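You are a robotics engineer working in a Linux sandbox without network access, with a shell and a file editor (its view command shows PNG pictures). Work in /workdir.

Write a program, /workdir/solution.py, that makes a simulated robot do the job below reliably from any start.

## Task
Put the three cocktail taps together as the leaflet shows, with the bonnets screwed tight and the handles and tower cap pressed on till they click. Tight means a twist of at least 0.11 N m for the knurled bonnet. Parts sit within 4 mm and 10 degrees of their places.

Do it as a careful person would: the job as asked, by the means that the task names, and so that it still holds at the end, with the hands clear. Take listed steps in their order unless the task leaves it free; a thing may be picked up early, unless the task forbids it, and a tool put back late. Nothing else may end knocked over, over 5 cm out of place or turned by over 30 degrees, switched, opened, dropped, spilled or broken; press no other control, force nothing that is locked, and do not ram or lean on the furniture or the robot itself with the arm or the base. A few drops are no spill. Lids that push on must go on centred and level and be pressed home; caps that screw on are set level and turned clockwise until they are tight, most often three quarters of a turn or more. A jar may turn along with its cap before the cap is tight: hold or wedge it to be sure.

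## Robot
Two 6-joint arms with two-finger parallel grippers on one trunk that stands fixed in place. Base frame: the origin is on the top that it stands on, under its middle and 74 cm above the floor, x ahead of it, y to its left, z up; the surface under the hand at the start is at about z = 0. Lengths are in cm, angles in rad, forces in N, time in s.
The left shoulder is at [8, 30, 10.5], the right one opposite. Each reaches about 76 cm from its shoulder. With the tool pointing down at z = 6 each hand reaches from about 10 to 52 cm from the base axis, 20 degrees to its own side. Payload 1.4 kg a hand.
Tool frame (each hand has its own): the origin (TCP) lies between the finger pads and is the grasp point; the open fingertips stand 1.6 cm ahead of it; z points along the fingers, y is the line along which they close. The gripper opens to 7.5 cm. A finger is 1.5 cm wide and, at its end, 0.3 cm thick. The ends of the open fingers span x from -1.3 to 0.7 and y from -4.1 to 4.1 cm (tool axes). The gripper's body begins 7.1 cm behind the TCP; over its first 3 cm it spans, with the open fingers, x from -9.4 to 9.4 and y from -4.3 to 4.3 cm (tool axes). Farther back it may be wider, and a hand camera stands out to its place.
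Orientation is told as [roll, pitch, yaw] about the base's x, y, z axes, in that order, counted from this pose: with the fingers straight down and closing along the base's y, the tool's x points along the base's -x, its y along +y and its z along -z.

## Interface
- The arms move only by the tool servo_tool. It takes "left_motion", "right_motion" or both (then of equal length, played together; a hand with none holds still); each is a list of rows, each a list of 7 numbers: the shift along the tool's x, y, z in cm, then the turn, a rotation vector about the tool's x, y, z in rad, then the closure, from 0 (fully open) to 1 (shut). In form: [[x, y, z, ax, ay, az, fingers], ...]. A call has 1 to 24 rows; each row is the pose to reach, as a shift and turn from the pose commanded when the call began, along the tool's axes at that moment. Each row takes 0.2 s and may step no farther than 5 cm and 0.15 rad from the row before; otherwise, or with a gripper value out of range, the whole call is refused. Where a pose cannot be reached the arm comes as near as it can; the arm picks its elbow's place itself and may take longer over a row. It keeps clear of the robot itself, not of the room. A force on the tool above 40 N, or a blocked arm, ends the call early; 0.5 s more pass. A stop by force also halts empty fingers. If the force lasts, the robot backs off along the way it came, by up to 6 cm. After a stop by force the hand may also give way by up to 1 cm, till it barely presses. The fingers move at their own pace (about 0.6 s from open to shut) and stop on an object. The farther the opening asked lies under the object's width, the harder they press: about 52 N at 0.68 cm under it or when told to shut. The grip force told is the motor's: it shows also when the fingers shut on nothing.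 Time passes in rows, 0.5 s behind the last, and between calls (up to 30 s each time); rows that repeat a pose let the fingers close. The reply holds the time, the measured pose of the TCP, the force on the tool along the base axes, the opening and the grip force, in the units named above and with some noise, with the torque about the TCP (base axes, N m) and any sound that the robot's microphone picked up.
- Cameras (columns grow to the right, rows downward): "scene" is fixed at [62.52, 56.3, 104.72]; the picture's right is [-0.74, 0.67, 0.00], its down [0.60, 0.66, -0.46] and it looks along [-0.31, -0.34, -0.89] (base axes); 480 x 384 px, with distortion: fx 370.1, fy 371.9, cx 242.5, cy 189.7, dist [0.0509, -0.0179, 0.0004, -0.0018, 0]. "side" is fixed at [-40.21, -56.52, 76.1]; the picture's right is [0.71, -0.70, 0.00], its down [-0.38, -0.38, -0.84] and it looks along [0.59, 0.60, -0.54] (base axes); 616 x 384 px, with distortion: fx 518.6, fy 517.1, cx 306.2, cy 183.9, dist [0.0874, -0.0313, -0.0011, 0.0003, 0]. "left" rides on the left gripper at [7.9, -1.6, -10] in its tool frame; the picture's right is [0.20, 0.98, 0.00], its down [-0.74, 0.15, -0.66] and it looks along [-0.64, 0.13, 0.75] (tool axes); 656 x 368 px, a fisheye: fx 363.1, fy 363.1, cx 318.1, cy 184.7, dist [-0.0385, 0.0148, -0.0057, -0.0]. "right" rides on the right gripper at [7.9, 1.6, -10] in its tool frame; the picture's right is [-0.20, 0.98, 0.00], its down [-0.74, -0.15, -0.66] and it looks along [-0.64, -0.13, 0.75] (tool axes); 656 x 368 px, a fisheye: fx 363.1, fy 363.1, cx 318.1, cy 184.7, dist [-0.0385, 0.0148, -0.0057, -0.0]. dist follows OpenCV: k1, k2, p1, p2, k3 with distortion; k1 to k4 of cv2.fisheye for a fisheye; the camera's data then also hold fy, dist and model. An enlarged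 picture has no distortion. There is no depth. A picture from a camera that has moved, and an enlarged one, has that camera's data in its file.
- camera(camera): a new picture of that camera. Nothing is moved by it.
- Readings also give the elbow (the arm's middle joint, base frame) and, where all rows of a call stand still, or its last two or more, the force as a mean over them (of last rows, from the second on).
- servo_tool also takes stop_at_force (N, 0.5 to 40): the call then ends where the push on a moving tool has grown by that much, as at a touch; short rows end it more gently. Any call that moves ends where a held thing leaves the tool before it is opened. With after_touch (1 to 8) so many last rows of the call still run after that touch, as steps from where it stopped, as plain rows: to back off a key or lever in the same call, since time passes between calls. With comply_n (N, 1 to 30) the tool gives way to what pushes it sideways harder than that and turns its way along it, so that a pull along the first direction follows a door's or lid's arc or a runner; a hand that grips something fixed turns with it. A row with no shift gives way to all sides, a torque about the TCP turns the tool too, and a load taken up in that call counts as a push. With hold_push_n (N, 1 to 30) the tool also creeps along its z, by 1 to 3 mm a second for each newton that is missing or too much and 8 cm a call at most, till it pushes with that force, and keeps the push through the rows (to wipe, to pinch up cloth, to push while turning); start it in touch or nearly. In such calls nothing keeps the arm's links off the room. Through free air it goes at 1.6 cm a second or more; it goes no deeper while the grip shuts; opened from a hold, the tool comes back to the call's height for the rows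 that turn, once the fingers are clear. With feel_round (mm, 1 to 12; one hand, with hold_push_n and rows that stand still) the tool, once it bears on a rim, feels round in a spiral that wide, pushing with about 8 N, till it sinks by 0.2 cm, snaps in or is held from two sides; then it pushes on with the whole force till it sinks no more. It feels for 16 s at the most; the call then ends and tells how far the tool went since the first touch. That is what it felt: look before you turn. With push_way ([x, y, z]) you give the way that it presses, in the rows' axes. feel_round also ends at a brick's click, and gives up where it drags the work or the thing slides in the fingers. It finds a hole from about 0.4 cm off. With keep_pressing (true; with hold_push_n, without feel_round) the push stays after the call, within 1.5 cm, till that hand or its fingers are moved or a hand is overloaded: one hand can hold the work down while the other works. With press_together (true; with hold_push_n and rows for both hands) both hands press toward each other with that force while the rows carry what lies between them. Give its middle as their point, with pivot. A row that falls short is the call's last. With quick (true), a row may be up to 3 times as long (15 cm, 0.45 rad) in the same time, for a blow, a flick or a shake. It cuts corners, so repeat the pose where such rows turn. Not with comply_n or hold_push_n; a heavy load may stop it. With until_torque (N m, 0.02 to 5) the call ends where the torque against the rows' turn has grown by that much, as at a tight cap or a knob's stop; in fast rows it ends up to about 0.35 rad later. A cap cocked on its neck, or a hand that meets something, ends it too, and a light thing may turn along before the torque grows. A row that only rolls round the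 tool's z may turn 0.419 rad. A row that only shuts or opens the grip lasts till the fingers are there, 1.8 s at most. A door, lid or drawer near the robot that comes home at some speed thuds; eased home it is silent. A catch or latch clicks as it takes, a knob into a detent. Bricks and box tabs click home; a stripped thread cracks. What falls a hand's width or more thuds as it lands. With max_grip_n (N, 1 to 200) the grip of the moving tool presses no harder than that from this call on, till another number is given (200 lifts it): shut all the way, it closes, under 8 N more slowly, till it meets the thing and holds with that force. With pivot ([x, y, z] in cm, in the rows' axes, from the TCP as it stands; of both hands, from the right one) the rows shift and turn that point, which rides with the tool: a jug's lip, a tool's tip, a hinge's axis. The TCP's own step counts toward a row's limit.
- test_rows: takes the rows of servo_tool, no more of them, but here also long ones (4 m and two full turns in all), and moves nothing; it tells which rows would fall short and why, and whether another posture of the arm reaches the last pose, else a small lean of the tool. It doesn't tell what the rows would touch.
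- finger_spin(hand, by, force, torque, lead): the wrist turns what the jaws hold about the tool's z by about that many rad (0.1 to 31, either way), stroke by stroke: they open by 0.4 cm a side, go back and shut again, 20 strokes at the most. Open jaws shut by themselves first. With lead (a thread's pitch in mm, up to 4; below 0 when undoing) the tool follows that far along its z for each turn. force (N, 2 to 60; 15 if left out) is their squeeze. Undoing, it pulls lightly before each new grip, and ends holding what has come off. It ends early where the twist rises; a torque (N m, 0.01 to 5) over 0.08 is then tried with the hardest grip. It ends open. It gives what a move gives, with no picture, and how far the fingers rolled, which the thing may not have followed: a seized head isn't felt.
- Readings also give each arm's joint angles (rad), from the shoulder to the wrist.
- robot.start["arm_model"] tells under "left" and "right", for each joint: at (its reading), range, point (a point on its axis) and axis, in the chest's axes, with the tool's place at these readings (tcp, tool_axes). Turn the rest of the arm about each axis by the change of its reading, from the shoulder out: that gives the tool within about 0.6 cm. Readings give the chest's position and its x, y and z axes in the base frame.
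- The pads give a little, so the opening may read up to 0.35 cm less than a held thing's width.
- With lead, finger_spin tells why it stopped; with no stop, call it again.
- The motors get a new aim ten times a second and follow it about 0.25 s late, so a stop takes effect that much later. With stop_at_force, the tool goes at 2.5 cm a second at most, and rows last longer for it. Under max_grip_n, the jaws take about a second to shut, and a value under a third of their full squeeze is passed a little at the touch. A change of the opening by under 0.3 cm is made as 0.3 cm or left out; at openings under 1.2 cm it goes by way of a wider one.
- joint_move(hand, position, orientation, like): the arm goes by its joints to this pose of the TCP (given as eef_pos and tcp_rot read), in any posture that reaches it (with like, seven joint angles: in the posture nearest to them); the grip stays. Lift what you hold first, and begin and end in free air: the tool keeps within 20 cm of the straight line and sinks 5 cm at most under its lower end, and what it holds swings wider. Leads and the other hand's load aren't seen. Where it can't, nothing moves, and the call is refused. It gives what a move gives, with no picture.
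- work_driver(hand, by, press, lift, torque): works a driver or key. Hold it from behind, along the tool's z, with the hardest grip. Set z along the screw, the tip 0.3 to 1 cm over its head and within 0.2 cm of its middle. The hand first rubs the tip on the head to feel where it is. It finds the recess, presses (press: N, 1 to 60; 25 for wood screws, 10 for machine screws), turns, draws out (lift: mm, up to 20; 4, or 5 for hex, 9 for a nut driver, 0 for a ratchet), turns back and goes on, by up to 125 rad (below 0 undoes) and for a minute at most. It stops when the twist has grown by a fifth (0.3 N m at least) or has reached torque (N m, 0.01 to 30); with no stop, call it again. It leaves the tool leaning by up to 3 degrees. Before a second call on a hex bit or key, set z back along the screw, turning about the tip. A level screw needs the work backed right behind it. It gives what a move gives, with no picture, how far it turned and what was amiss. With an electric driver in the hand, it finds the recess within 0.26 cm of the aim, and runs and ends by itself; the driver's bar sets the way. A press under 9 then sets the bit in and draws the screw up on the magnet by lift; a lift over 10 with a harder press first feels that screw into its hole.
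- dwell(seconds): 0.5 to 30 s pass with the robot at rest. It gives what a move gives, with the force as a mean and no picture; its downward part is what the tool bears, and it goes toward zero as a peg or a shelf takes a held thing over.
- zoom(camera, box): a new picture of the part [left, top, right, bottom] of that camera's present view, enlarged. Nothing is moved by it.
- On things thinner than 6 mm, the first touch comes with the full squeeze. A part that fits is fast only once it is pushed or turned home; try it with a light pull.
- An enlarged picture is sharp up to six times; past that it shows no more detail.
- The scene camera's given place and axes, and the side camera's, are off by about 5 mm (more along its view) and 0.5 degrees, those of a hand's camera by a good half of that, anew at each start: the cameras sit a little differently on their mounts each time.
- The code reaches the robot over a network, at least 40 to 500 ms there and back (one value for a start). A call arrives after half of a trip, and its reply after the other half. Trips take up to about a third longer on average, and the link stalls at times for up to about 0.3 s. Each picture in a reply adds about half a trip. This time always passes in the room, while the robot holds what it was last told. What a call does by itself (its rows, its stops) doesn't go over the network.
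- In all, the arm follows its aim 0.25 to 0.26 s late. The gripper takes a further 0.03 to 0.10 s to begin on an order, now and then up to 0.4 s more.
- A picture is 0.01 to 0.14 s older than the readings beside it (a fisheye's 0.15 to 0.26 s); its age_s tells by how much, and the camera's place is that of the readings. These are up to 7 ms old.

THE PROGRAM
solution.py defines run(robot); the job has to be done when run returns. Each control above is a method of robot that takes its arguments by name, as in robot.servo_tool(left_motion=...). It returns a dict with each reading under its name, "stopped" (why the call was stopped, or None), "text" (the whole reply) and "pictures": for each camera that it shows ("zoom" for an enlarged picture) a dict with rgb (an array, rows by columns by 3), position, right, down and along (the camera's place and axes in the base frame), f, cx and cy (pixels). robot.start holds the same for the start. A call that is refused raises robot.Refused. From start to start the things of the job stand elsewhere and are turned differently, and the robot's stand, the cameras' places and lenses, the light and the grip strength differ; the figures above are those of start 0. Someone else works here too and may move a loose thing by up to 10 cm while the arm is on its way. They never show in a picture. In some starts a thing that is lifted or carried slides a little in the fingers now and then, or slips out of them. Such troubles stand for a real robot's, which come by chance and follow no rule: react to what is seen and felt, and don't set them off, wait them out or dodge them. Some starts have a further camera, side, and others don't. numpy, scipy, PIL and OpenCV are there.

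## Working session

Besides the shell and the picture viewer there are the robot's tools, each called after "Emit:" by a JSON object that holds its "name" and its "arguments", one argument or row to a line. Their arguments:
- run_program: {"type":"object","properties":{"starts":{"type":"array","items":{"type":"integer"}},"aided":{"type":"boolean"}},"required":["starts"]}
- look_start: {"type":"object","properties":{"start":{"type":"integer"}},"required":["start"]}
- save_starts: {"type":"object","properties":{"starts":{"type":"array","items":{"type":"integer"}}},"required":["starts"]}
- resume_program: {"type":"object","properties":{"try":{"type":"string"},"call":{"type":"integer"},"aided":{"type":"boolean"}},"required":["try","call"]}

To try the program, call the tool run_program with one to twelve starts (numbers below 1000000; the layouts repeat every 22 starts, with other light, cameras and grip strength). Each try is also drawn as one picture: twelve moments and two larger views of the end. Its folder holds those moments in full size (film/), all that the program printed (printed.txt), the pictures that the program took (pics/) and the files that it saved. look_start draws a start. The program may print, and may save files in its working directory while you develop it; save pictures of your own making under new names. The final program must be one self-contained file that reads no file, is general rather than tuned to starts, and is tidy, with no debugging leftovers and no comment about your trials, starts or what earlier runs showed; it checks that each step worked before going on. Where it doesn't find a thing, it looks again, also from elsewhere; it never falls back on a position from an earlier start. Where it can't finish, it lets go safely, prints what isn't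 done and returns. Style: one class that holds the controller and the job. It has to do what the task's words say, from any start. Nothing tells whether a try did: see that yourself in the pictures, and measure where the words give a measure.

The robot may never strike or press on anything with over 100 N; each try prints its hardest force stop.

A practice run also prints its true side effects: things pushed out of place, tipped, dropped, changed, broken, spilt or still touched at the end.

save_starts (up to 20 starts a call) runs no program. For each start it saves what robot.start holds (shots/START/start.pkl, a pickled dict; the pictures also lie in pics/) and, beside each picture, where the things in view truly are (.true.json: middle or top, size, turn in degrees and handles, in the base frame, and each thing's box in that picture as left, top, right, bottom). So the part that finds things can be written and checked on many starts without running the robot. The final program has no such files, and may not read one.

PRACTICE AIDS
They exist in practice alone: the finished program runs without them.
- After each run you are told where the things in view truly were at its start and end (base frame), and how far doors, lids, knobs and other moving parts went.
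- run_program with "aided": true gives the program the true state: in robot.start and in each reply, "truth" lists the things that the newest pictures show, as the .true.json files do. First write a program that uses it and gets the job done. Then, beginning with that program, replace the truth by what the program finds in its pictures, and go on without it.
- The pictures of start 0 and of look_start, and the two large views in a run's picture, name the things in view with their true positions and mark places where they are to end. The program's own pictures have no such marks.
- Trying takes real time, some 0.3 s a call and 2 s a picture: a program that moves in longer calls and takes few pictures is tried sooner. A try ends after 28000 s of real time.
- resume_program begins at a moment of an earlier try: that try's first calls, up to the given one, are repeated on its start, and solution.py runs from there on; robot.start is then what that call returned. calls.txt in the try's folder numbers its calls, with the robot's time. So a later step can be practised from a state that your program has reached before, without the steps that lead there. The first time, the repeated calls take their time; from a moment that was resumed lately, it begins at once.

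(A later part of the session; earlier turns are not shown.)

View /workdir/view/a.png

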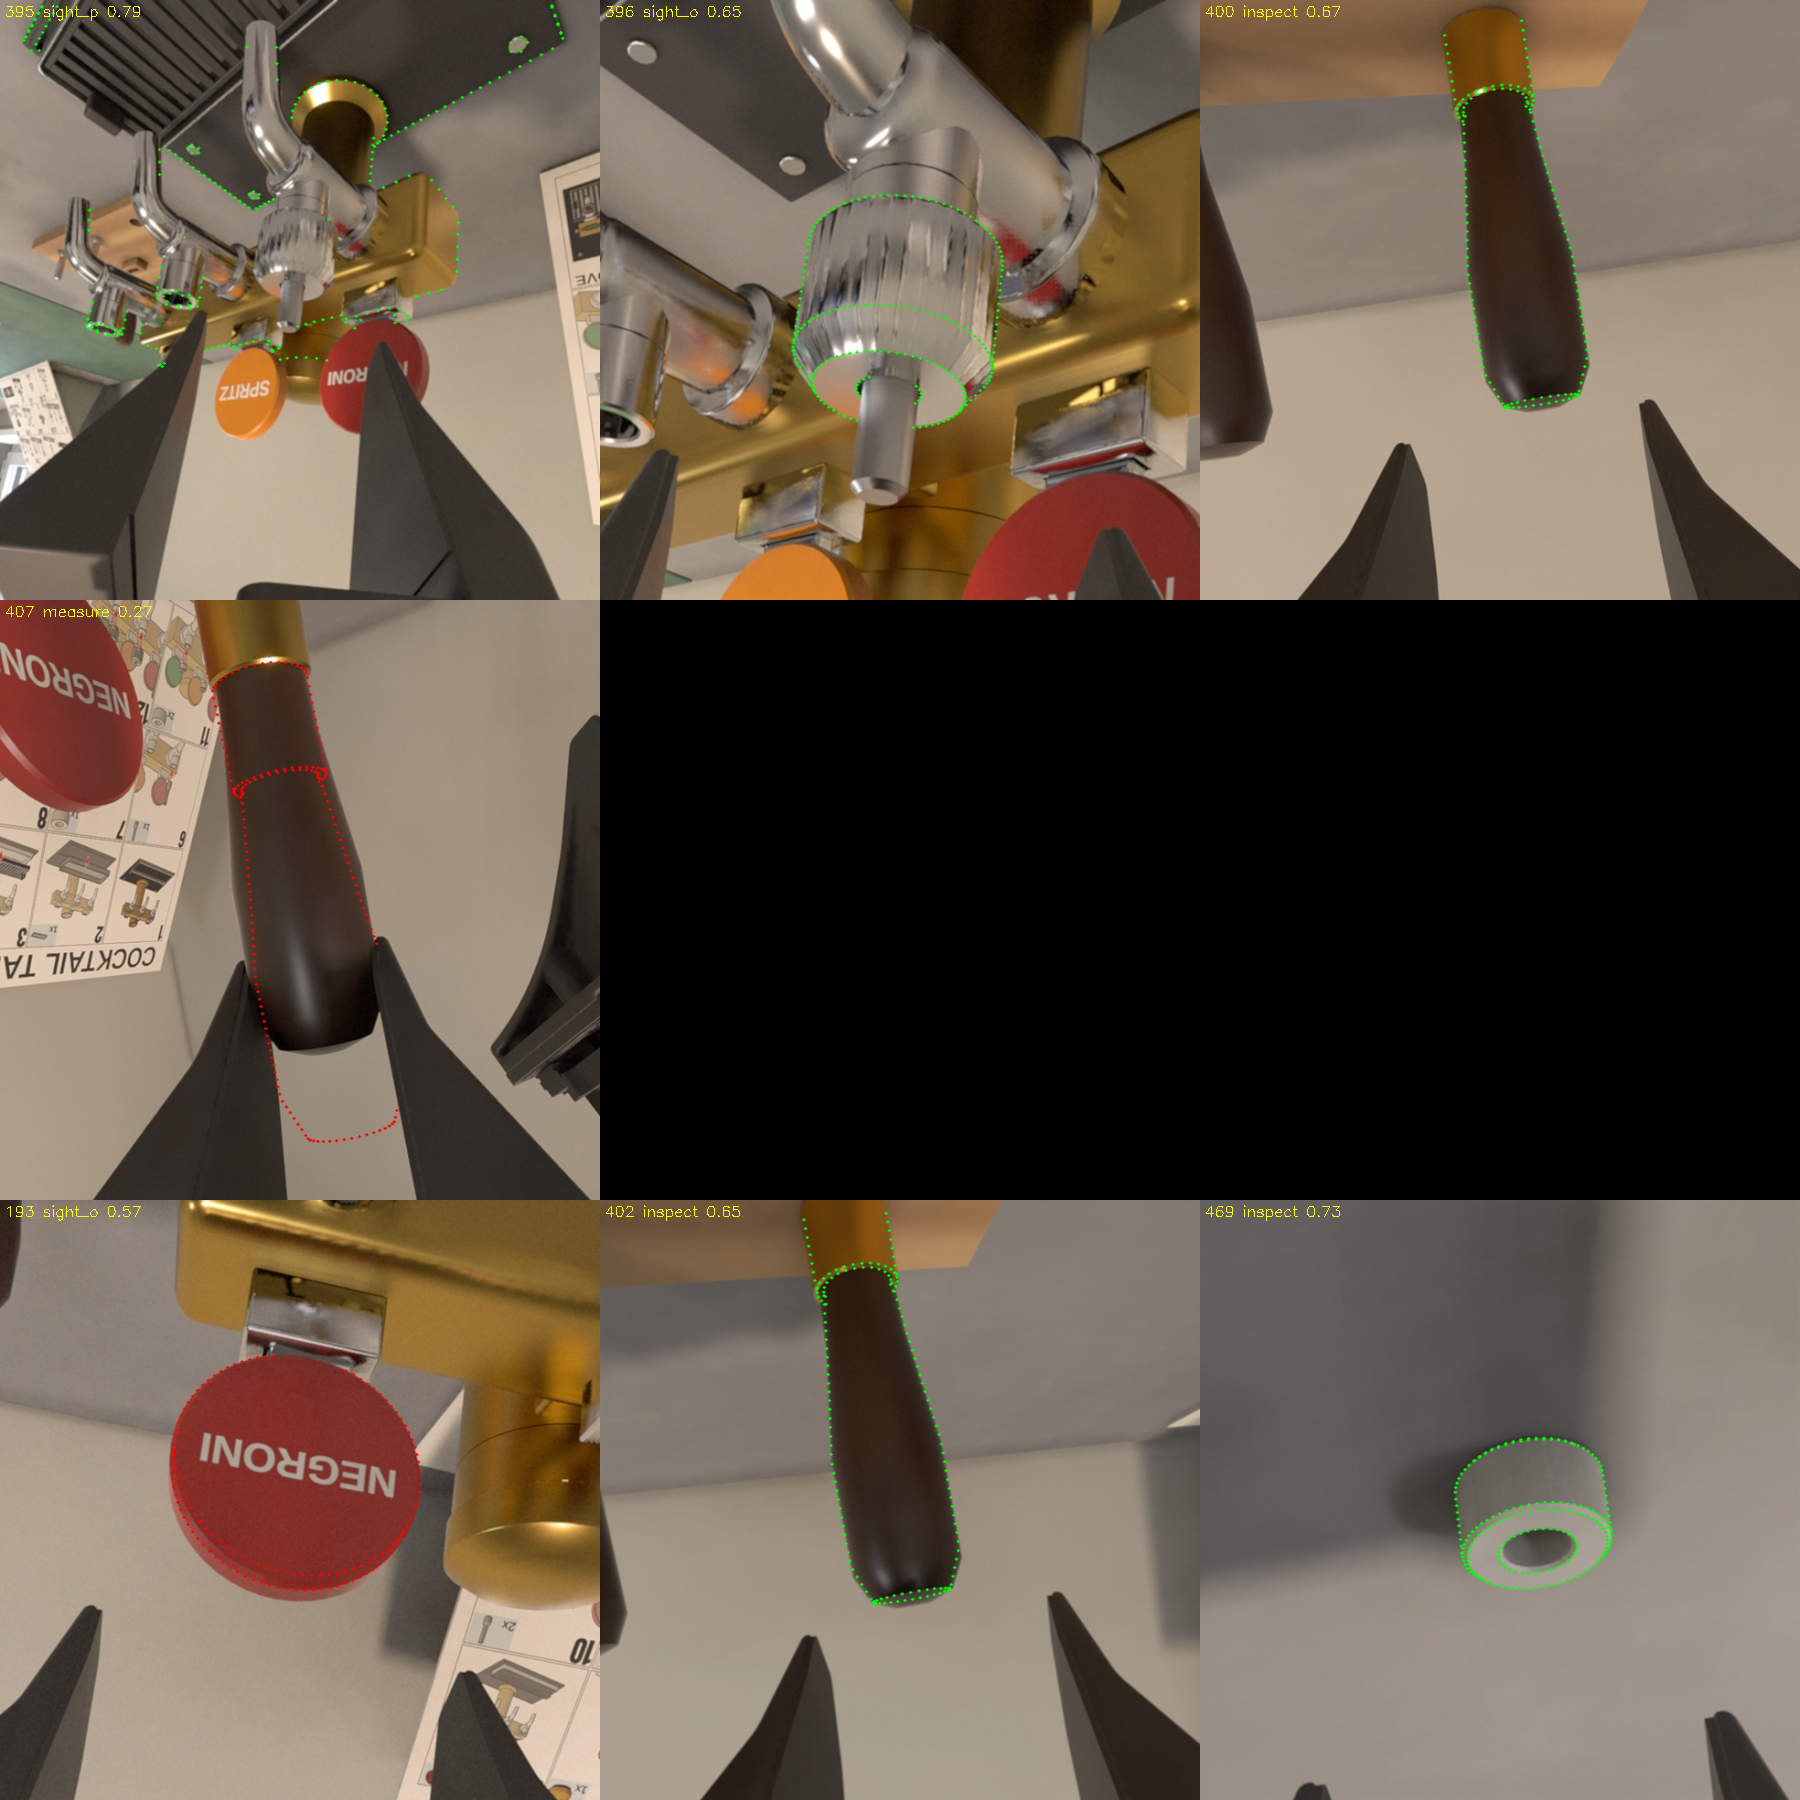

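```bash
cd /workdir; ls; wc -l src/*.py; cat params.json; ls runs | tail -8
```

```text
build.py
chk1.py
dev.py
devrun.py
e1.py
ed.py
f1.py
f2.py
f3.py
f4.py
f5.py
g1.py
g2.py
insp.py
kin.py
lg.sh
lib0.py
mk.sh
old
params.json
pics
refine.py
runs
shots
show.py
solution.py
sp.py
src
start0
study.py
study2.py
sv.py
sv_leaflet,rack_19.pkl
sv_tray,grate,cap,bonnet,bush_20.pkl
svs.py
t1.pkl
t1.py
t2.pkl
t2.py
t3.py
t3_3.pkl
t3_6.pkl
t4.py
t5.py
t6.py
t7.py
tile.py
tl.py
tower.py
towers.pkl
view
vis.py
x1.py
x2.py
x3.py
x4.py
x5.py
x6.py
  197 src/a_geom.py
  290 src/b_vision.py
  180 src/c_shapes.py
  221 src/d_motion.py
  132 src/e_look.py
  136 src/e_more.py
  352 src/f_work.py
   56 src/g_job.py
 1564 total
{"t0x": 0.5417, "t0z": 1.5317999999999998, "b0x": -0.633, "b0z": 1.4764, "a0x": 0.5823999999999999, "a0y": 0.2748, "a0z": 1.6021999999999998, "a1x": 0.5969, "a1y": 0.7706, "a1z": -1.1898, "a2x": 0.6053, "a2y": 2.0352, "a2z": -4.2201, "b1x": -1.2809, "b1y": -0.0145, "b1z": 0.6727000000000001, "b2x": -4.2947, "b2y": 0.1674, "b2z": -2.7293000000000003, "sp": 7.8, "fx": -10.027, "fz": 19.4, "fro": 0.999, "fri": 0.667, "sx": -4.795, "sz": 19.999, "sw": 0.685, "sl": 1.381, "hw": 0.272, "hl": 0.916, "colz": 19.965, "cr": 2.577, "cri": 2.218, "bx0": -6.561, "bx1": -3.041, "by": 10.753, "bz0": 14.701, "bz1": 18.513, "br": 0.414, "px0": -17.2755, "px1": 3.7035, "py": 13.5372, "pz": 0.372, "wx0": -4.7223, "wx1": 2.1508, "wy": 11.5453, "wz": 0.6, "wr": 0.48, "fr": 3.4433, "footz": 1.0556, "az": 16.4, "ar": 1.1, "seatx": -12.1, "seata": 4.68, "seatb": 12.1867, "seatz": 1.2237, "sp0x": -12.6455, "sp1x": -13.0275, "sp0r": 0.507, "sp1r": 0.4601, "dr": 2.4938, "dt": 0.3093, "dz": 4.0188, "tabw": 0.88, "tabt": 0.2, "tabb": 0.8, "tabz": 0, "rx0": 7.5, "rx1": 7.5, "ry": 10.5, "rx2": 7.5,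 "rx3": 7.5, "ry2": 10.5, "holdz": 2.7, "traya": 4.5, "trayb": 12, "trayc": 4.249, "trayd": 11.7839, "trayz": 0.1389, "ga": 4.05, "gb": 11.5, "gh": 1.5, "gta": 1.18, "gtb": 0.52, "gtz": 3.17, "gty": 11.0, "c0r": 2.2231, "c0z": 0.8469, "c1r": 2.7, "c1z": 1.9551, "c2r": 1.7979, "c2z": 2.5909, "c3z": 2.9, "l0r": 0.55, "l1r": 0.6549, "l1z": 0.1, "l2z": 1.1886, "l2r": 0.4032, "l3z": 1.5549, "l4z": 4.4844, "l3r": 0.2769, "ur": 0.95, "uz": 0.94, "ur2": 0.89, "uz0": 0.06, "uh": 0.5, "nr": 1.45, "nz": 1.7136, "nr2": 1.106, "nz0": 0.05, "nh": 0.4676, "h0r": 0.8549, "h0z": 1.7273, "h1r": 0.7077, "h2r": 1.0058, "h2z": 4, "h3r": 1.1773, "h3z": 5.0971, "h4r": 1.1892, "h4z": 7.3394, "h5r": 0.8545, "pz0": 0, "pr": 0.2599, "uH": 1.0, "gs": 10.57, "gw": 0.28, "rima": 4.49, "rimb": 11.99, "trayl": 0.18}022_start0
022_start6
023_start0
023_start6
024_start0
024_start6
025_start0
025_start6
```

```bash
cd /workdir; cat src/a_geom.py src/b_vision.py
```

```text
"""Assembles three cocktail taps on their tower, in the order of the leaflet.

Lengths are in cm, angles in rad unless a name says otherwise. Poses are 4 x 4 matrices.
The world frame stands on the table under the tower's column: x to the tower's back,
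y to its left, z up. Things are found by fitting the edges of their shapes to pictures.
"""
from itertools import permutations, product
from types import SimpleNamespace as Record

import cv2
import numpy as np
from numpy.linalg import inv, norm
from scipy.optimize import least_squares
from scipy.spatial import ConvexHull
from scipy.spatial.distance import cdist
from scipy.spatial.transform import Rotation

X, Y, Z = np.eye(3)
DEG = np.pi / 180


# ---------------------------------------------------------------- poses

def shift(x=0.0, y=0.0, z=0.0):
    M = np.eye(4)
    M[:3, 3] = x, y, z
    return M


def turn(axis, angle):
    """Turn about coordinate axis 0, 1 or 2; the angle may be an array."""
    angle = np.asarray(angle, float)
    M = np.broadcast_to(np.eye(4), angle.shape + (4, 4)).copy()
    i, j = (axis + 1) % 3, (axis + 2) % 3
    M[..., i, i] = M[..., j, j] = np.cos(angle)
    M[..., j, i] = np.sin(angle)
    M[..., i, j] = -np.sin(angle)
    return M


def twist(v):
    """Pose of a shift and a rotation vector."""
    M = shift(*v[:3])
    M[:3, :3] = cv2.Rodrigues(np.array(v[3:], float))[0]
    return M


def untwist(M):
    return np.concatenate([M[..., :3, 3], Rotation.from_matrix(M[..., :3, :3]).as_rotvec()], -1)


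def apply(M, points):
    return np.asarray(points, float) @ M[:3, :3].T + M[:3, 3]


def heading(M):
    return np.arctan2(M[1, 0], M[0, 0])


def levelled(M, z):
    """The upright pose at height z that is nearest to M."""
    return shift(M[0, 3], M[1, 3], z) @ turn(2, heading(M))


def pointing(tilt, yaw):
    """Tool axes that point down and lean forward by tilt, facing yaw (both in degrees)."""
    return turn(2, np.multiply(yaw, DEG)) @ turn(1, np.pi - np.multiply(tilt, DEG))


def line(A, B, step=0.5, angle=0.04):
    """Poses on the straight way from A to B, both included."""
    v = untwist(inv(A) @ B)
    n = max(1, int(np.ceil(max(norm(v[:3]) / step, norm(v[3:]) / angle))))
    return np.array([A @ twist(v * k / n) for k in range(n + 1)])


# ---------------------------------------------------------------- arm

SIDE = {"left": 1, "right": -1}
SHOULDER, UPPER_ARM, FOREARM, WRIST, TOOL = (2.0, 0.0, 10.5), 26.40, 25.22, 7.39, (4.35, 0.0, 16.67)
LIMITS = np.array([[-2.0, -1.535, 0.1, -1.29, -1.53, -2.055], [2.0, 2.05, 2.81, 1.775, 1.53, 2.055]])
LEVERS = np.array([45.0, 45.0, 35.0, 25.0, 20.0, 14.0])     # how far each joint's turn moves the hand
# An arm's flaws: shift and turn of its foot, offsets of joints two to six, sag of joints two to five per N m.
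USUAL_FLAWS = np.r_[[0.0] * 11, 0.06 * DEG, 0.12 * DEG, 0.4 * DEG, 0.5 * DEG]
FLAW_SPREAD = np.r_[1.5, 1.5, 0.8, 0.015, 0.015, 0.05, [0.04] * 5, 0.05 * DEG, 0.08 * DEG, 0.2 * DEG, 0.3 * DEG]


def chain(q):
    """Frames of the six joints and the tool, in the arm's own frame, for joint angles q."""
    q = np.asarray(q)
    links = (np.eye(4), shift(*SHOULDER), shift(z=UPPER_ARM), shift(z=FOREARM), shift(z=WRIST), np.eye(4))
    frames = [np.eye(4)]
    for i, (link, axis) in enumerate(zip(links, (2, 1, 1, 1, 0, 2))):
        frames.append(frames[-1] @ link @ turn(axis, q[..., i]))
    return frames[1:] + [frames[-1] @ shift(*TOOL)]


def solve_joints(M):
    """Joint angles for tool poses in the arm's own frame; NaN where they are too far."""
    R = M[..., :3, :3]
    wrist = M[..., :3, 3] - R @ TOOL
    swing = np.arctan2(wrist[..., 1], wrist[..., 0])
    R = turn(2, -swing)[..., :3, :3] @ R
    pitch = np.arctan2(-R[..., 0, 2], -R[..., 2, 2]) + np.pi
    r = np.hypot(wrist[..., 0], wrist[..., 1]) - SHOULDER[0] - WRIST * np.sin(pitch)
    z = wrist[..., 2] - SHOULDER[2] - WRIST * np.cos(pitch)
    c = (r * r + z * z - UPPER_ARM ** 2 - FOREARM ** 2) / (2 * UPPER_ARM * FOREARM)
    elbow = np.arccos(np.where(np.abs(c) <= 1, c, np.nan))
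    lift = np.arctan2(r, z) - np.arctan2(FOREARM * np.sin(elbow), UPPER_ARM + FOREARM * np.cos(elbow))
    return np.stack([swing, lift, elbow, pitch - lift - elbow, -np.arcsin(np.clip(R[..., 1, 2], -1, 1)),
                     np.arctan2(R[..., 1, 0], R[..., 1, 1])], -1)


def spaced(path, step):
    """Postures along a path of postures, at most a step apart."""
    return np.vstack([np.linspace(a, b, 1 + int(norm((b - a) * LEVERS) / step), endpoint=False)
                      for a, b in zip(path, path[1:])] + [path[-1]])


def gravity_torques(q):
    """What the links' weight asks of joints two to five (N m)."""
    F = chain(q)
    at = [f[..., :3, 3] for f in F]
    masses = ((1, (at[1] + at[2]) / 2, 1.3), (2, (at[2] + at[3]) / 2, 1.0), (3, at[4], 0.4),
              (4, (F[6] @ [-3.5, 0, -12, 1])[..., :3], 1.05))
    return np.stack([sum((F[i][..., :3, axis] * np.cross(c - at[i], -0.098 * m * Z)).sum(-1)
                         for j, c, m in masses if j >= i)
                     for i, axis in ((1, 1), (2, 1), (3, 1), (4, 0))], -1)


def read_pose(reply, hand):
    """The tool's pose as read, in the arm's own frame."""
    M = shift(*(np.array(reply[hand + "_eef_pos"]) - [6, 30 * SIDE[hand], 0]))
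    M[:3, :3] = Rotation.from_euler("xyz", reply[hand + "_tcp_rot"]).as_matrix() @ np.diag([-1.0, 1.0, -1.0])
    return M


def hand_balls(hand, width):
    """Balls (x, y, z, radius) in the tool frame that make up the gripper."""
    finger = [(x, y, z, r) for xs, y, z, r in (
        ((0.3, -0.45), 0.15, 1.4, 0.2), ((0.2, -0.5, -1.2), 0.22, 0.6, 0.3), ((0.1, -1, -2.1), 0.35, -0.7, 0.42),
        ((-0.1, -1.7, -3.3), 0.75, -2.2, 0.7), ((-0.4, -2.3, -4.4), 1.25, -3.8, 1.0),
        ((-0.6, -3.2, -6, -8.5), 1.4, -5.5, 1.2)) for x in xs]
    s = -SIDE[hand]
    return np.array([(x, k * (y + width / 2), z, r) for k in (1, -1) for x, y, z, r in finger]
                    + [(x, y, -7.4, 1.65) for x in (-8.4, -6.5, -4.5, -2.6, -0.7) for y in (-2.9, 0, 2.9)]
                    + [(-4.35, 0, z, 3.1) for z in (-10.5, -13, -15.5, -18)]
                    + [(x, s * x / 5, -12, 0.9) for x in (-0.5, 1.5, 3.5, 5.5)] + [(8.35, s * 1.6, -10.9, 1.7)])


FINGER_BALLS = 36
LINK_BALLS = {1: [(0, 0, z, 4.0) for z in (16, 21, 26)],
              2: [(-2, 0, z, 4.5) for z in (4, 9, 14, 19)],
              3: [(0, 0, 0, 3.6), (-4.5, 0, 2.5, 3.0), (-6.0, 0, WRIST, 3.4)]}


# ---------------------------------------------------------------- convex solids, as rows (normal, offset)

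def block(lo, hi):
    return np.c_[np.vstack([np.eye(3), -np.eye(3)]), np.r_[hi, -np.array(lo)]]


def cone(r0, z0, r1, z1, n=12):
    t = np.arange(n) * 2 * np.pi / n
    slope = (r1 - r0) / (z1 - z0)
    sides = np.c_[np.cos(t), np.sin(t), np.tile([-slope, r0 * np.cos(np.pi / n) - slope * z0], (n, 1))]
    return np.vstack([sides / np.hypot(1, slope), [0, 0, 1, z1], [0, 0, -1, -z0]])


def moved(M, solids):
    return [np.c_[S[:, :3] @ M[:3, :3].T, S[:, 3] + S[:, :3] @ M[:3, :3].T @ M[:3, 3]] for S in solids]


def rod(a, b, r, n=10):
    d = np.subtract(b, a)
    M = shift(*a) @ turn(2, np.arctan2(d[1], d[0])) @ turn(1, np.arccos(d[2] / norm(d)))
    return moved(M, [cone(r, 0, r, norm(d), n)])[0]


def distance(points, solids):
    """How far each point is from the nearest solid, or a little less."""
    S = np.vstack(solids)
    first = np.cumsum([0] + [len(s) for s in solids[:-1]])
    return np.maximum.reduceat(points @ S[:, :3].T - S[:, 3], first, 1).min(1)


def hidden(points, eye, solids, slack=0.04):
    """Which points lie behind a solid, seen from eye."""
    if not solids:
        return np.zeros(len(points), bool)
    S = np.vstack(solids)
    first = np.cumsum([0] + [len(s) for s in solids[:-1]])
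    along = (eye - points) @ S[:, :3].T
    t = (S[:, 3] - slack - points @ S[:, :3].T) / np.where(np.abs(along) < 1e-9, 1e-9, along)
    enter = np.maximum.reduceat(np.where(along < -1e-9, t, 0), first, 1)
    leave = np.minimum.reduceat(np.where(along >= -1e-9, t, 1), first, 1)
    return (np.maximum(enter, 0) < np.minimum(leave, 1)).any(1)


# ---------------------------------------------------------------- shapes and their edges

def shape(solids=(), lines=(), soft=(), rings=(), cones=(), paint=()):
    """lines: (a, b); soft: lines that look sharp only from afar; rings: (middle, axis, r, the normals (outward,
    along) of the two faces that meet there); cones, seen by their outline: (a, b, ra, rb); paint: (colour, point)."""
    return Record(solids=list(solids), lines=list(lines), soft=list(soft), rings=list(rings), cones=list(cones),
                  paint=list(paint))


def joined(*parts):
    """One shape of several (pose, shape)."""
    whole = shape()
    for M, s in parts:
        whole.solids += moved(M, s.solids)
        whole.lines += [apply(M, ends) for ends in s.lines]
        whole.rings += [(apply(M, c), M[:3, :3] @ axis, *rest) for c, axis, *rest in s.rings]
        whole.cones += [(apply(M, a), apply(M, b), ra, rb) for a, b, ra, rb in s.cones]
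        whole.paint += [(colour, apply(M, p)) for colour, p in s.paint]
    return whole


def lathe(profile, paint=()):
    """A shape turned about z. Its profile of (r, z) runs up the outside and in over the top."""
    profile = np.array(profile, float)
    normals = np.diff(profile, axis=0)[:, ::-1] * [1, -1]
    normals /= norm(normals, axis=1, keepdims=True)
    rising = [(a, b) for a, b in zip(profile, profile[1:]) if b[1] > a[1]]
    return shape(solids=[cone(*a, *b) for a, b in rising],
                 rings=[(Z * z, Z, r, (m, n)) for (r, z), m, n in zip(profile[1:], normals, normals[1:]) if m @ n < 0.87],
                 cones=[(Z * a[1], Z * b[1], a[0], b[0]) for a, b in rising], paint=paint)


def ring(middle, r):
    return middle, Z, r, ((0, 1), (0, 1))


def frame(x0, x1, y0, y1, z):
    corners = [(x0, y0, z), (x1, y0, z), (x1, y1, z), (x0, y1, z)]
    return list(zip(corners, corners[1:] + corners[:1]))


def rounded(lo, hi, r):
    """A block with rounded edges."""
    B = block(lo, hi)
    bevels = [np.r_[B[i, :3] + B[j, :3], B[i, 3] + B[j, 3] - 0.6 * r] * 0.5 ** 0.5
              for i in range(6) for j in range(i) if i % 3 != j % 3]
    corners = list(product(*zip(np.add(lo, r), np.subtract(hi, r))))
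    return shape(solids=[np.vstack([B] + bevels)],
                 cones=[(a, b, r, r) for a, b in product(corners, corners)
                        if a < b and np.not_equal(a, b).sum() == 1])


def edges(s, eye, step):
    """Points along the shape's edges and outlines as seen from eye, and their directions."""
    lines = np.reshape(s.lines + (s.soft if norm(eye) > 45 else []), (-1, 2, 3))
    if s.cones:
        a, b, ra, rb = (np.array(v, float).reshape(len(v), -1) for v in zip(*s.cones))
        length = norm(b - a, axis=1, keepdims=True)
        d = (b - a) / length
        height = ((eye - a) * d).sum(1, keepdims=True)
        u = eye - a - height * d
        far = norm(u, axis=1, keepdims=True) + 1e-9
        c = (ra + (rb - ra) * height / length) / far
        for k in (1, -1):
            w = (c * u + k * np.sqrt(np.maximum(1 - c * c, 0)) * np.cross(d, u)) / far
            lines = np.vstack([lines, np.stack([a + ra * w, b + rb * w], 1)[np.abs(c[:, 0]) < 0.98]])

    def spread(lengths):
        n = np.maximum(np.round(lengths / step), 1).astype(int)
        i = np.repeat(np.arange(len(n)), n)
        return i, ((np.arange(len(i)) - (np.cumsum(n) - n)[i] + 0.5) / n[i])[:, None]

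    d = lines[:, 1] - lines[:, 0]
    i, t = spread(norm(d, axis=1))
    points, ways = lines[i, 0] + t * d[i], d[i]
    if s.rings:
        middle, axis, r, faces = (np.array(v, float) for v in zip(*s.rings))
        u = np.cross(axis, Y)
        u /= norm(u, axis=1, keepdims=True)
        i, t = spread(2 * np.pi * r)
        out = np.cos(2 * np.pi * t) * u[i] + np.sin(2 * np.pi * t) * np.cross(axis, u)[i]
        rim = middle[i] + r[i, None] * out
        facing = (faces[i] @ np.stack([out, axis[i]], 1) @ (eye - rim)[..., None]).max((1, 2)) > 0
        points, ways = np.vstack([points, rim[facing]]), np.vstack([ways, np.cross(axis[i], out)[facing]])
    return points, ways / norm(ways, axis=1, keepdims=True)


# ---------------------------------------------------------------- pictures

def make_view(picture):
    """A pinhole picture with the camera's pose in the base frame."""
    C = shift(*picture["position"])
    C[:3, :3] = Rotation.from_matrix(np.array([picture[k] for k in ("right", "down", "along")]).T).as_matrix()
    rgb = cv2.GaussianBlur(np.ascontiguousarray(picture["rgb"]).astype(np.float32), (0, 0), 0.6)
    return Record(rgb=rgb, tone=np.sqrt(rgb + 4), f=picture["f"], middle=np.array([picture["cx"], picture["cy"]]),
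                  size=np.array(rgb.shape[1::-1]), pose=C, screens=[], maps={})


def project(view, points):
    return view.middle + view.f * points[..., :2] / np.maximum(points[..., 2:], 1e-3)


def shows(view, points):
    """Which points of the world show in a view."""
    Q = apply(inv(view.pose), points)
    uv = project(view, Q)
    ok = (Q[:, 2] > 5) & ((uv > 0) & (uv < view.size)).all(1)
    ok[ok] = ~hidden(points[ok], view.pose[:3, 3], view.screens)
    return ok


def unscreened(view):
    return Record(**{**vars(view), "screens": []})


def outline(s, M, view, spacing, clip=True):
    """The shape's edge points that show in the view: in its own frame, in the camera's,
    in pixels, and their normals in the picture."""
    N = inv(view.pose) @ M
    eye = inv(N)[:3, 3]
    P, D = edges(s, eye, spacing * norm(eye) / view.f)
    Q = apply(N, P)
    uv = project(view, Q)
    ok = Q[:, 2] > 2
    if clip:
        ok &= ((uv > 3) & (uv < view.size - 4)).all(1)
    ok[ok] = ~hidden(P[ok], eye, s.solids + moved(inv(M), view.screens))
    tangent = project(view, Q[ok] + 0.01 * D[ok] @ N[:3, :3].T) - uv[ok]
    tangent /= norm(tangent, axis=1, keepdims=True) + 1e-12
    return P[ok], Q[ok], uv[ok], tangent[:, ::-1] * [1, -1]


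def edge_peaks(view, uv, normal, reach):
    """Offsets along the normals at which the picture has edges, and their weights."""
    k = np.arange(-reach - 1, reach + 1.01, 0.5)
    across = uv[:, None] + k[None, :, None] * normal[:, None]
    profile = 0
    for t in range(-2, 3):
        at = (across + t * (normal[:, ::-1] * [1, -1])[:, None]).astype(np.float32)
        profile = profile + cv2.remap(view.tone, at, None, cv2.INTER_LINEAR, borderMode=cv2.BORDER_REPLICATE) / 5
    slope = norm(profile[:, 2:] - profile[:, :-2], axis=2)
    a, b, c = slope[:, :-2], slope[:, 1:-1], slope[:, 2:]
    peak = (b > a) & (b >= c) & (b > 0.12)
    offset = k[2:-2] + 0.25 * (a - c) / np.where(peak, a - 2 * b + c, -1e9)
    return offset, np.where(peak, b * b / (b * b + 0.25), 0)


def fit(s, M, views, spread, widths=(6, 3, 1.5, 0.8), pivot=np.eye(4), expected=None):
    """Moves a shape from pose M till its edges lie on those of the pictures. spread tells how far it may
    shift and turn about the pivot, from M or from where it is expected. Gives the pose, the share of
    the edges that was found, and how firmly the pictures fix the pose (an information matrix)."""
    prior = np.diag(np.square(2.0 / np.array(spread)))
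    origin = inv((M if expected is None else expected) @ pivot)
    for width in widths:
        rows = []
        for view in views:
            P, Q, uv, normal = outline(s, M, view, 5)
            if len(P):
                g = view.f / Q[:, 2:] * np.c_[normal, -(normal * Q[:, :2]).sum(1) / Q[:, 2]]
                g = g @ (inv(view.pose) @ M @ pivot)[:3, :3]
                rows.append((np.c_[g, np.cross(apply(inv(pivot), P), g)],
                             *edge_peaks(view, uv, normal, int(3 * width + 2))))
        if sum(len(r[0]) for r in rows) < 12:
            return Record(pose=M, match=0.0, info=np.zeros((6, 6)), count=0)
        J, offset, weight = (np.vstack(v) for v in zip(*rows))
        so_far, x = untwist(origin @ M @ pivot), np.zeros(6)
        for _ in range(8):
            near = weight * np.exp(-0.5 * ((offset - (J @ x)[:, None]) / width) ** 2)
            total = near.sum(1)
            found = total / (total + 0.15)
            info = J.T @ (J * found[:, None])
            x = np.linalg.solve(info + prior * width,
                                J.T @ ((near * offset).sum(1) / (total + 0.15)) - width * prior @ so_far)
        M = M @ pivot @ twist(x) @ inv(pivot)
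    return Record(pose=M, match=found.mean(), info=info / 4, count=len(found))


def edge_maps(view, radius):
    """For eight directions, how much more than usual an edge runs that way within radius of each pixel."""
    if "edges" not in view.maps:
        gx, gy = (cv2.Sobel(view.tone, -1, *d) / 8 for d in ((1, 0), (0, 1)))
        xx, xy, yy = (cv2.GaussianBlur(v.sum(2), (0, 0), 1) for v in (gx * gx, gx * gy, gy * gy))
        across = [xx * np.cos(a) ** 2 + xy * np.sin(2 * a) + yy * np.sin(a) ** 2 for a in np.arange(8) * np.pi / 8]
        view.maps["edges"] = [np.maximum(v - 4 * (xx + yy - v), 0) / (xx + yy + 0.12) for v in across]
    if radius not in view.maps:
        disc = cv2.getStructuringElement(cv2.MORPH_ELLIPSE, (2 * radius + 1,) * 2)
        maps = np.array([cv2.GaussianBlur(cv2.dilate(m, disc), (0, 0), 0.5 * radius + 0.3)
                         for m in view.maps["edges"]])
        usual = cv2.blur(maps.mean(0), (8 * radius + 9,) * 2)
        view.maps[radius] = np.pad(maps - usual, ((0, 0), (1, 1), (1, 1))).astype(np.float16)
    return view.maps[radius]


def colour_map(view, colour):
    """How much each pixel looks like the colour, from 0 to 1."""
    if "hues" not in view.maps:
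        rgb = view.rgb + 6
        light = rgb.sum(2)
        grey = np.median((rgb / light[..., None])[::4, ::4].reshape(-1, 3), 0)
        r, g, b = np.moveaxis(rgb / np.clip(grey, (0.32, 0.32, 0.26), (0.41, 0.345, 0.35)), 2, 0)
        small = cv2.resize(light / 3, None, fx=0.125, fy=0.125, interpolation=cv2.INTER_AREA)
        around = cv2.resize(cv2.medianBlur(small.clip(0, 255).astype(np.uint8), 41), light.shape[::-1]) + 1.0
        view.maps["hues"] = (r - b) / (r + b), (r - g) / (r + g), light / 3 / around
    if colour not in view.maps:
        warm, red, bright = view.maps["hues"]

        def rise(v, lo, hi):
            return np.clip((v - lo) / (hi - lo), 0, 1)

        view.maps[colour] = np.pad({
            "brass": lambda: rise(warm, 0.12, 0.3) * rise(red, 0.24, 0.16) * rise(red, -0.04, 0.02),
            "wood": lambda: rise(warm, 0.08, 0.18) * rise(red, 0.02, 0.07) * rise(red, 0.3, 0.22),
            "red": lambda: rise(red, 0.3, 0.4),
            "orange": lambda: rise(warm, 0.3, 0.45) * rise(red, 0.1, 0.16) * rise(red, 0.4, 0.32),
            "green": lambda: rise(red, -0.12, -0.22),
            "dark": lambda: rise(bright, 0.85, 0.6) * rise(warm, 0.25, 0.15),
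            "white": lambda: rise(bright, 1.15, 1.4) * rise(warm, 0.2, 0.1)}[colour](), 1)
    return view.maps[colour]


def pixels(view, points, offsets):
    """Rows and columns, in a map with a border, of camera points shifted by each of the offsets."""
    uv = project(view, points + (offsets @ view.pose[:3, :3])[:, None])
    uv = np.clip(uv + 1.5, 0, view.size + 1).astype(int)
    return uv[..., 1], uv[..., 0]


def painted(s, M, view, offsets=np.zeros((1, 3))):
    """How well the picture has the shape's colours at pose M shifted by each of the offsets."""
    if not s.paint:
        return np.zeros(len(offsets))
    colours, P = (np.array(v) for v in zip(*s.paint))
    N = inv(view.pose) @ M
    shown = ~hidden(P, inv(N)[:3, 3], s.solids + moved(inv(M), view.screens), 0.25)
    kinds = set(colours[shown])
    return sum((colour_map(view, c)[pixels(view, apply(N, P[shown & (colours == c)]), offsets)].mean(1)
                for c in kinds), np.zeros(len(offsets))) / max(len(kinds), 1)


def scores(s, M, views, offsets, step):
    """How well the shape fits the pictures at pose M shifted by each of the offsets, which lie step apart."""
    total = np.zeros(len(offsets))
    for view in views:
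        P, Q, _, normal = outline(s, M, view, 5, clip=False)
        if len(P) < 6:
            continue
        few = slice(None, None, 1 + len(P) // 200)
        radius = int(2 ** np.clip(np.round(np.log2(0.5 * step * view.f / norm(Q.mean(0)))), 0, 4))
        way = np.round(np.arctan2(normal[few, 1], normal[few, 0]) / (np.pi / 8)).astype(int) % 8
        total += edge_maps(view, radius)[(way, *pixels(view, Q[few], offsets))].mean(1, dtype=np.float32)
        total += 0.3 * painted(s, M, view, offsets)
    return total


def square(half, step):
    steps = np.arange(-round(half / step), round(half / step) + 1) * step
    return np.array([(x, y, 0.0) for x in steps for y in steps])


def search(s, poses, views, offsets, step, count=1, apart=3.0, allowed=None):
    """The best places of a shape, shifted from any of the poses by any of the offsets: (score, place, pose)."""
    table = np.array([scores(s, M, views, offsets, step) for M in poses])
    places = np.array([M[:3, 3] + offsets for M in poses])
    if allowed:
        table[~allowed(places.reshape(-1, 3)).reshape(table.shape)] = -9
    found = []
    while len(found) < count and table.max() > -9:
        i, j = np.unravel_index(table.argmax(), table.shape)
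        found.append((table[i, j], shift(*offsets[j]) @ poses[i], poses[i]))
        table[norm(places - places[i, j], axis=2) < apart] = -9
    return found


def track(s, poses, view, reach, spread, pivot, level=False):
    """Fits a shape that lies within reach of one of the poses, shifted level or else across the view."""
    ray = (poses[0] @ pivot)[:3, 3] - view.pose[:3, 3]
    scale = view.f / norm(ray)
    step = max(reach / 14, 3 / scale)
    offsets = square(reach, step)
    if not level:
        across = np.cross(ray, view.pose[:3, 0])
        offsets = offsets[:, :2] @ [v / norm(v) for v in (across, np.cross(ray, across))]
    starts = search(s, poses, [view], offsets, step, 3, 2.5 * step)
    widths = np.geomspace(0.9 * step * scale, 0.9, 6)
    seen = max((fit(s, M, [view], spread, widths, pivot, pose) for _, M, pose in starts), key=lambda seen: seen.match)
    seen.paint = painted(s, seen.pose, view)[0]
    seen.share = seen.count / max(len(outline(s, seen.pose, unscreened(view), 5, clip=False)[0]), 1)
    return seen
```

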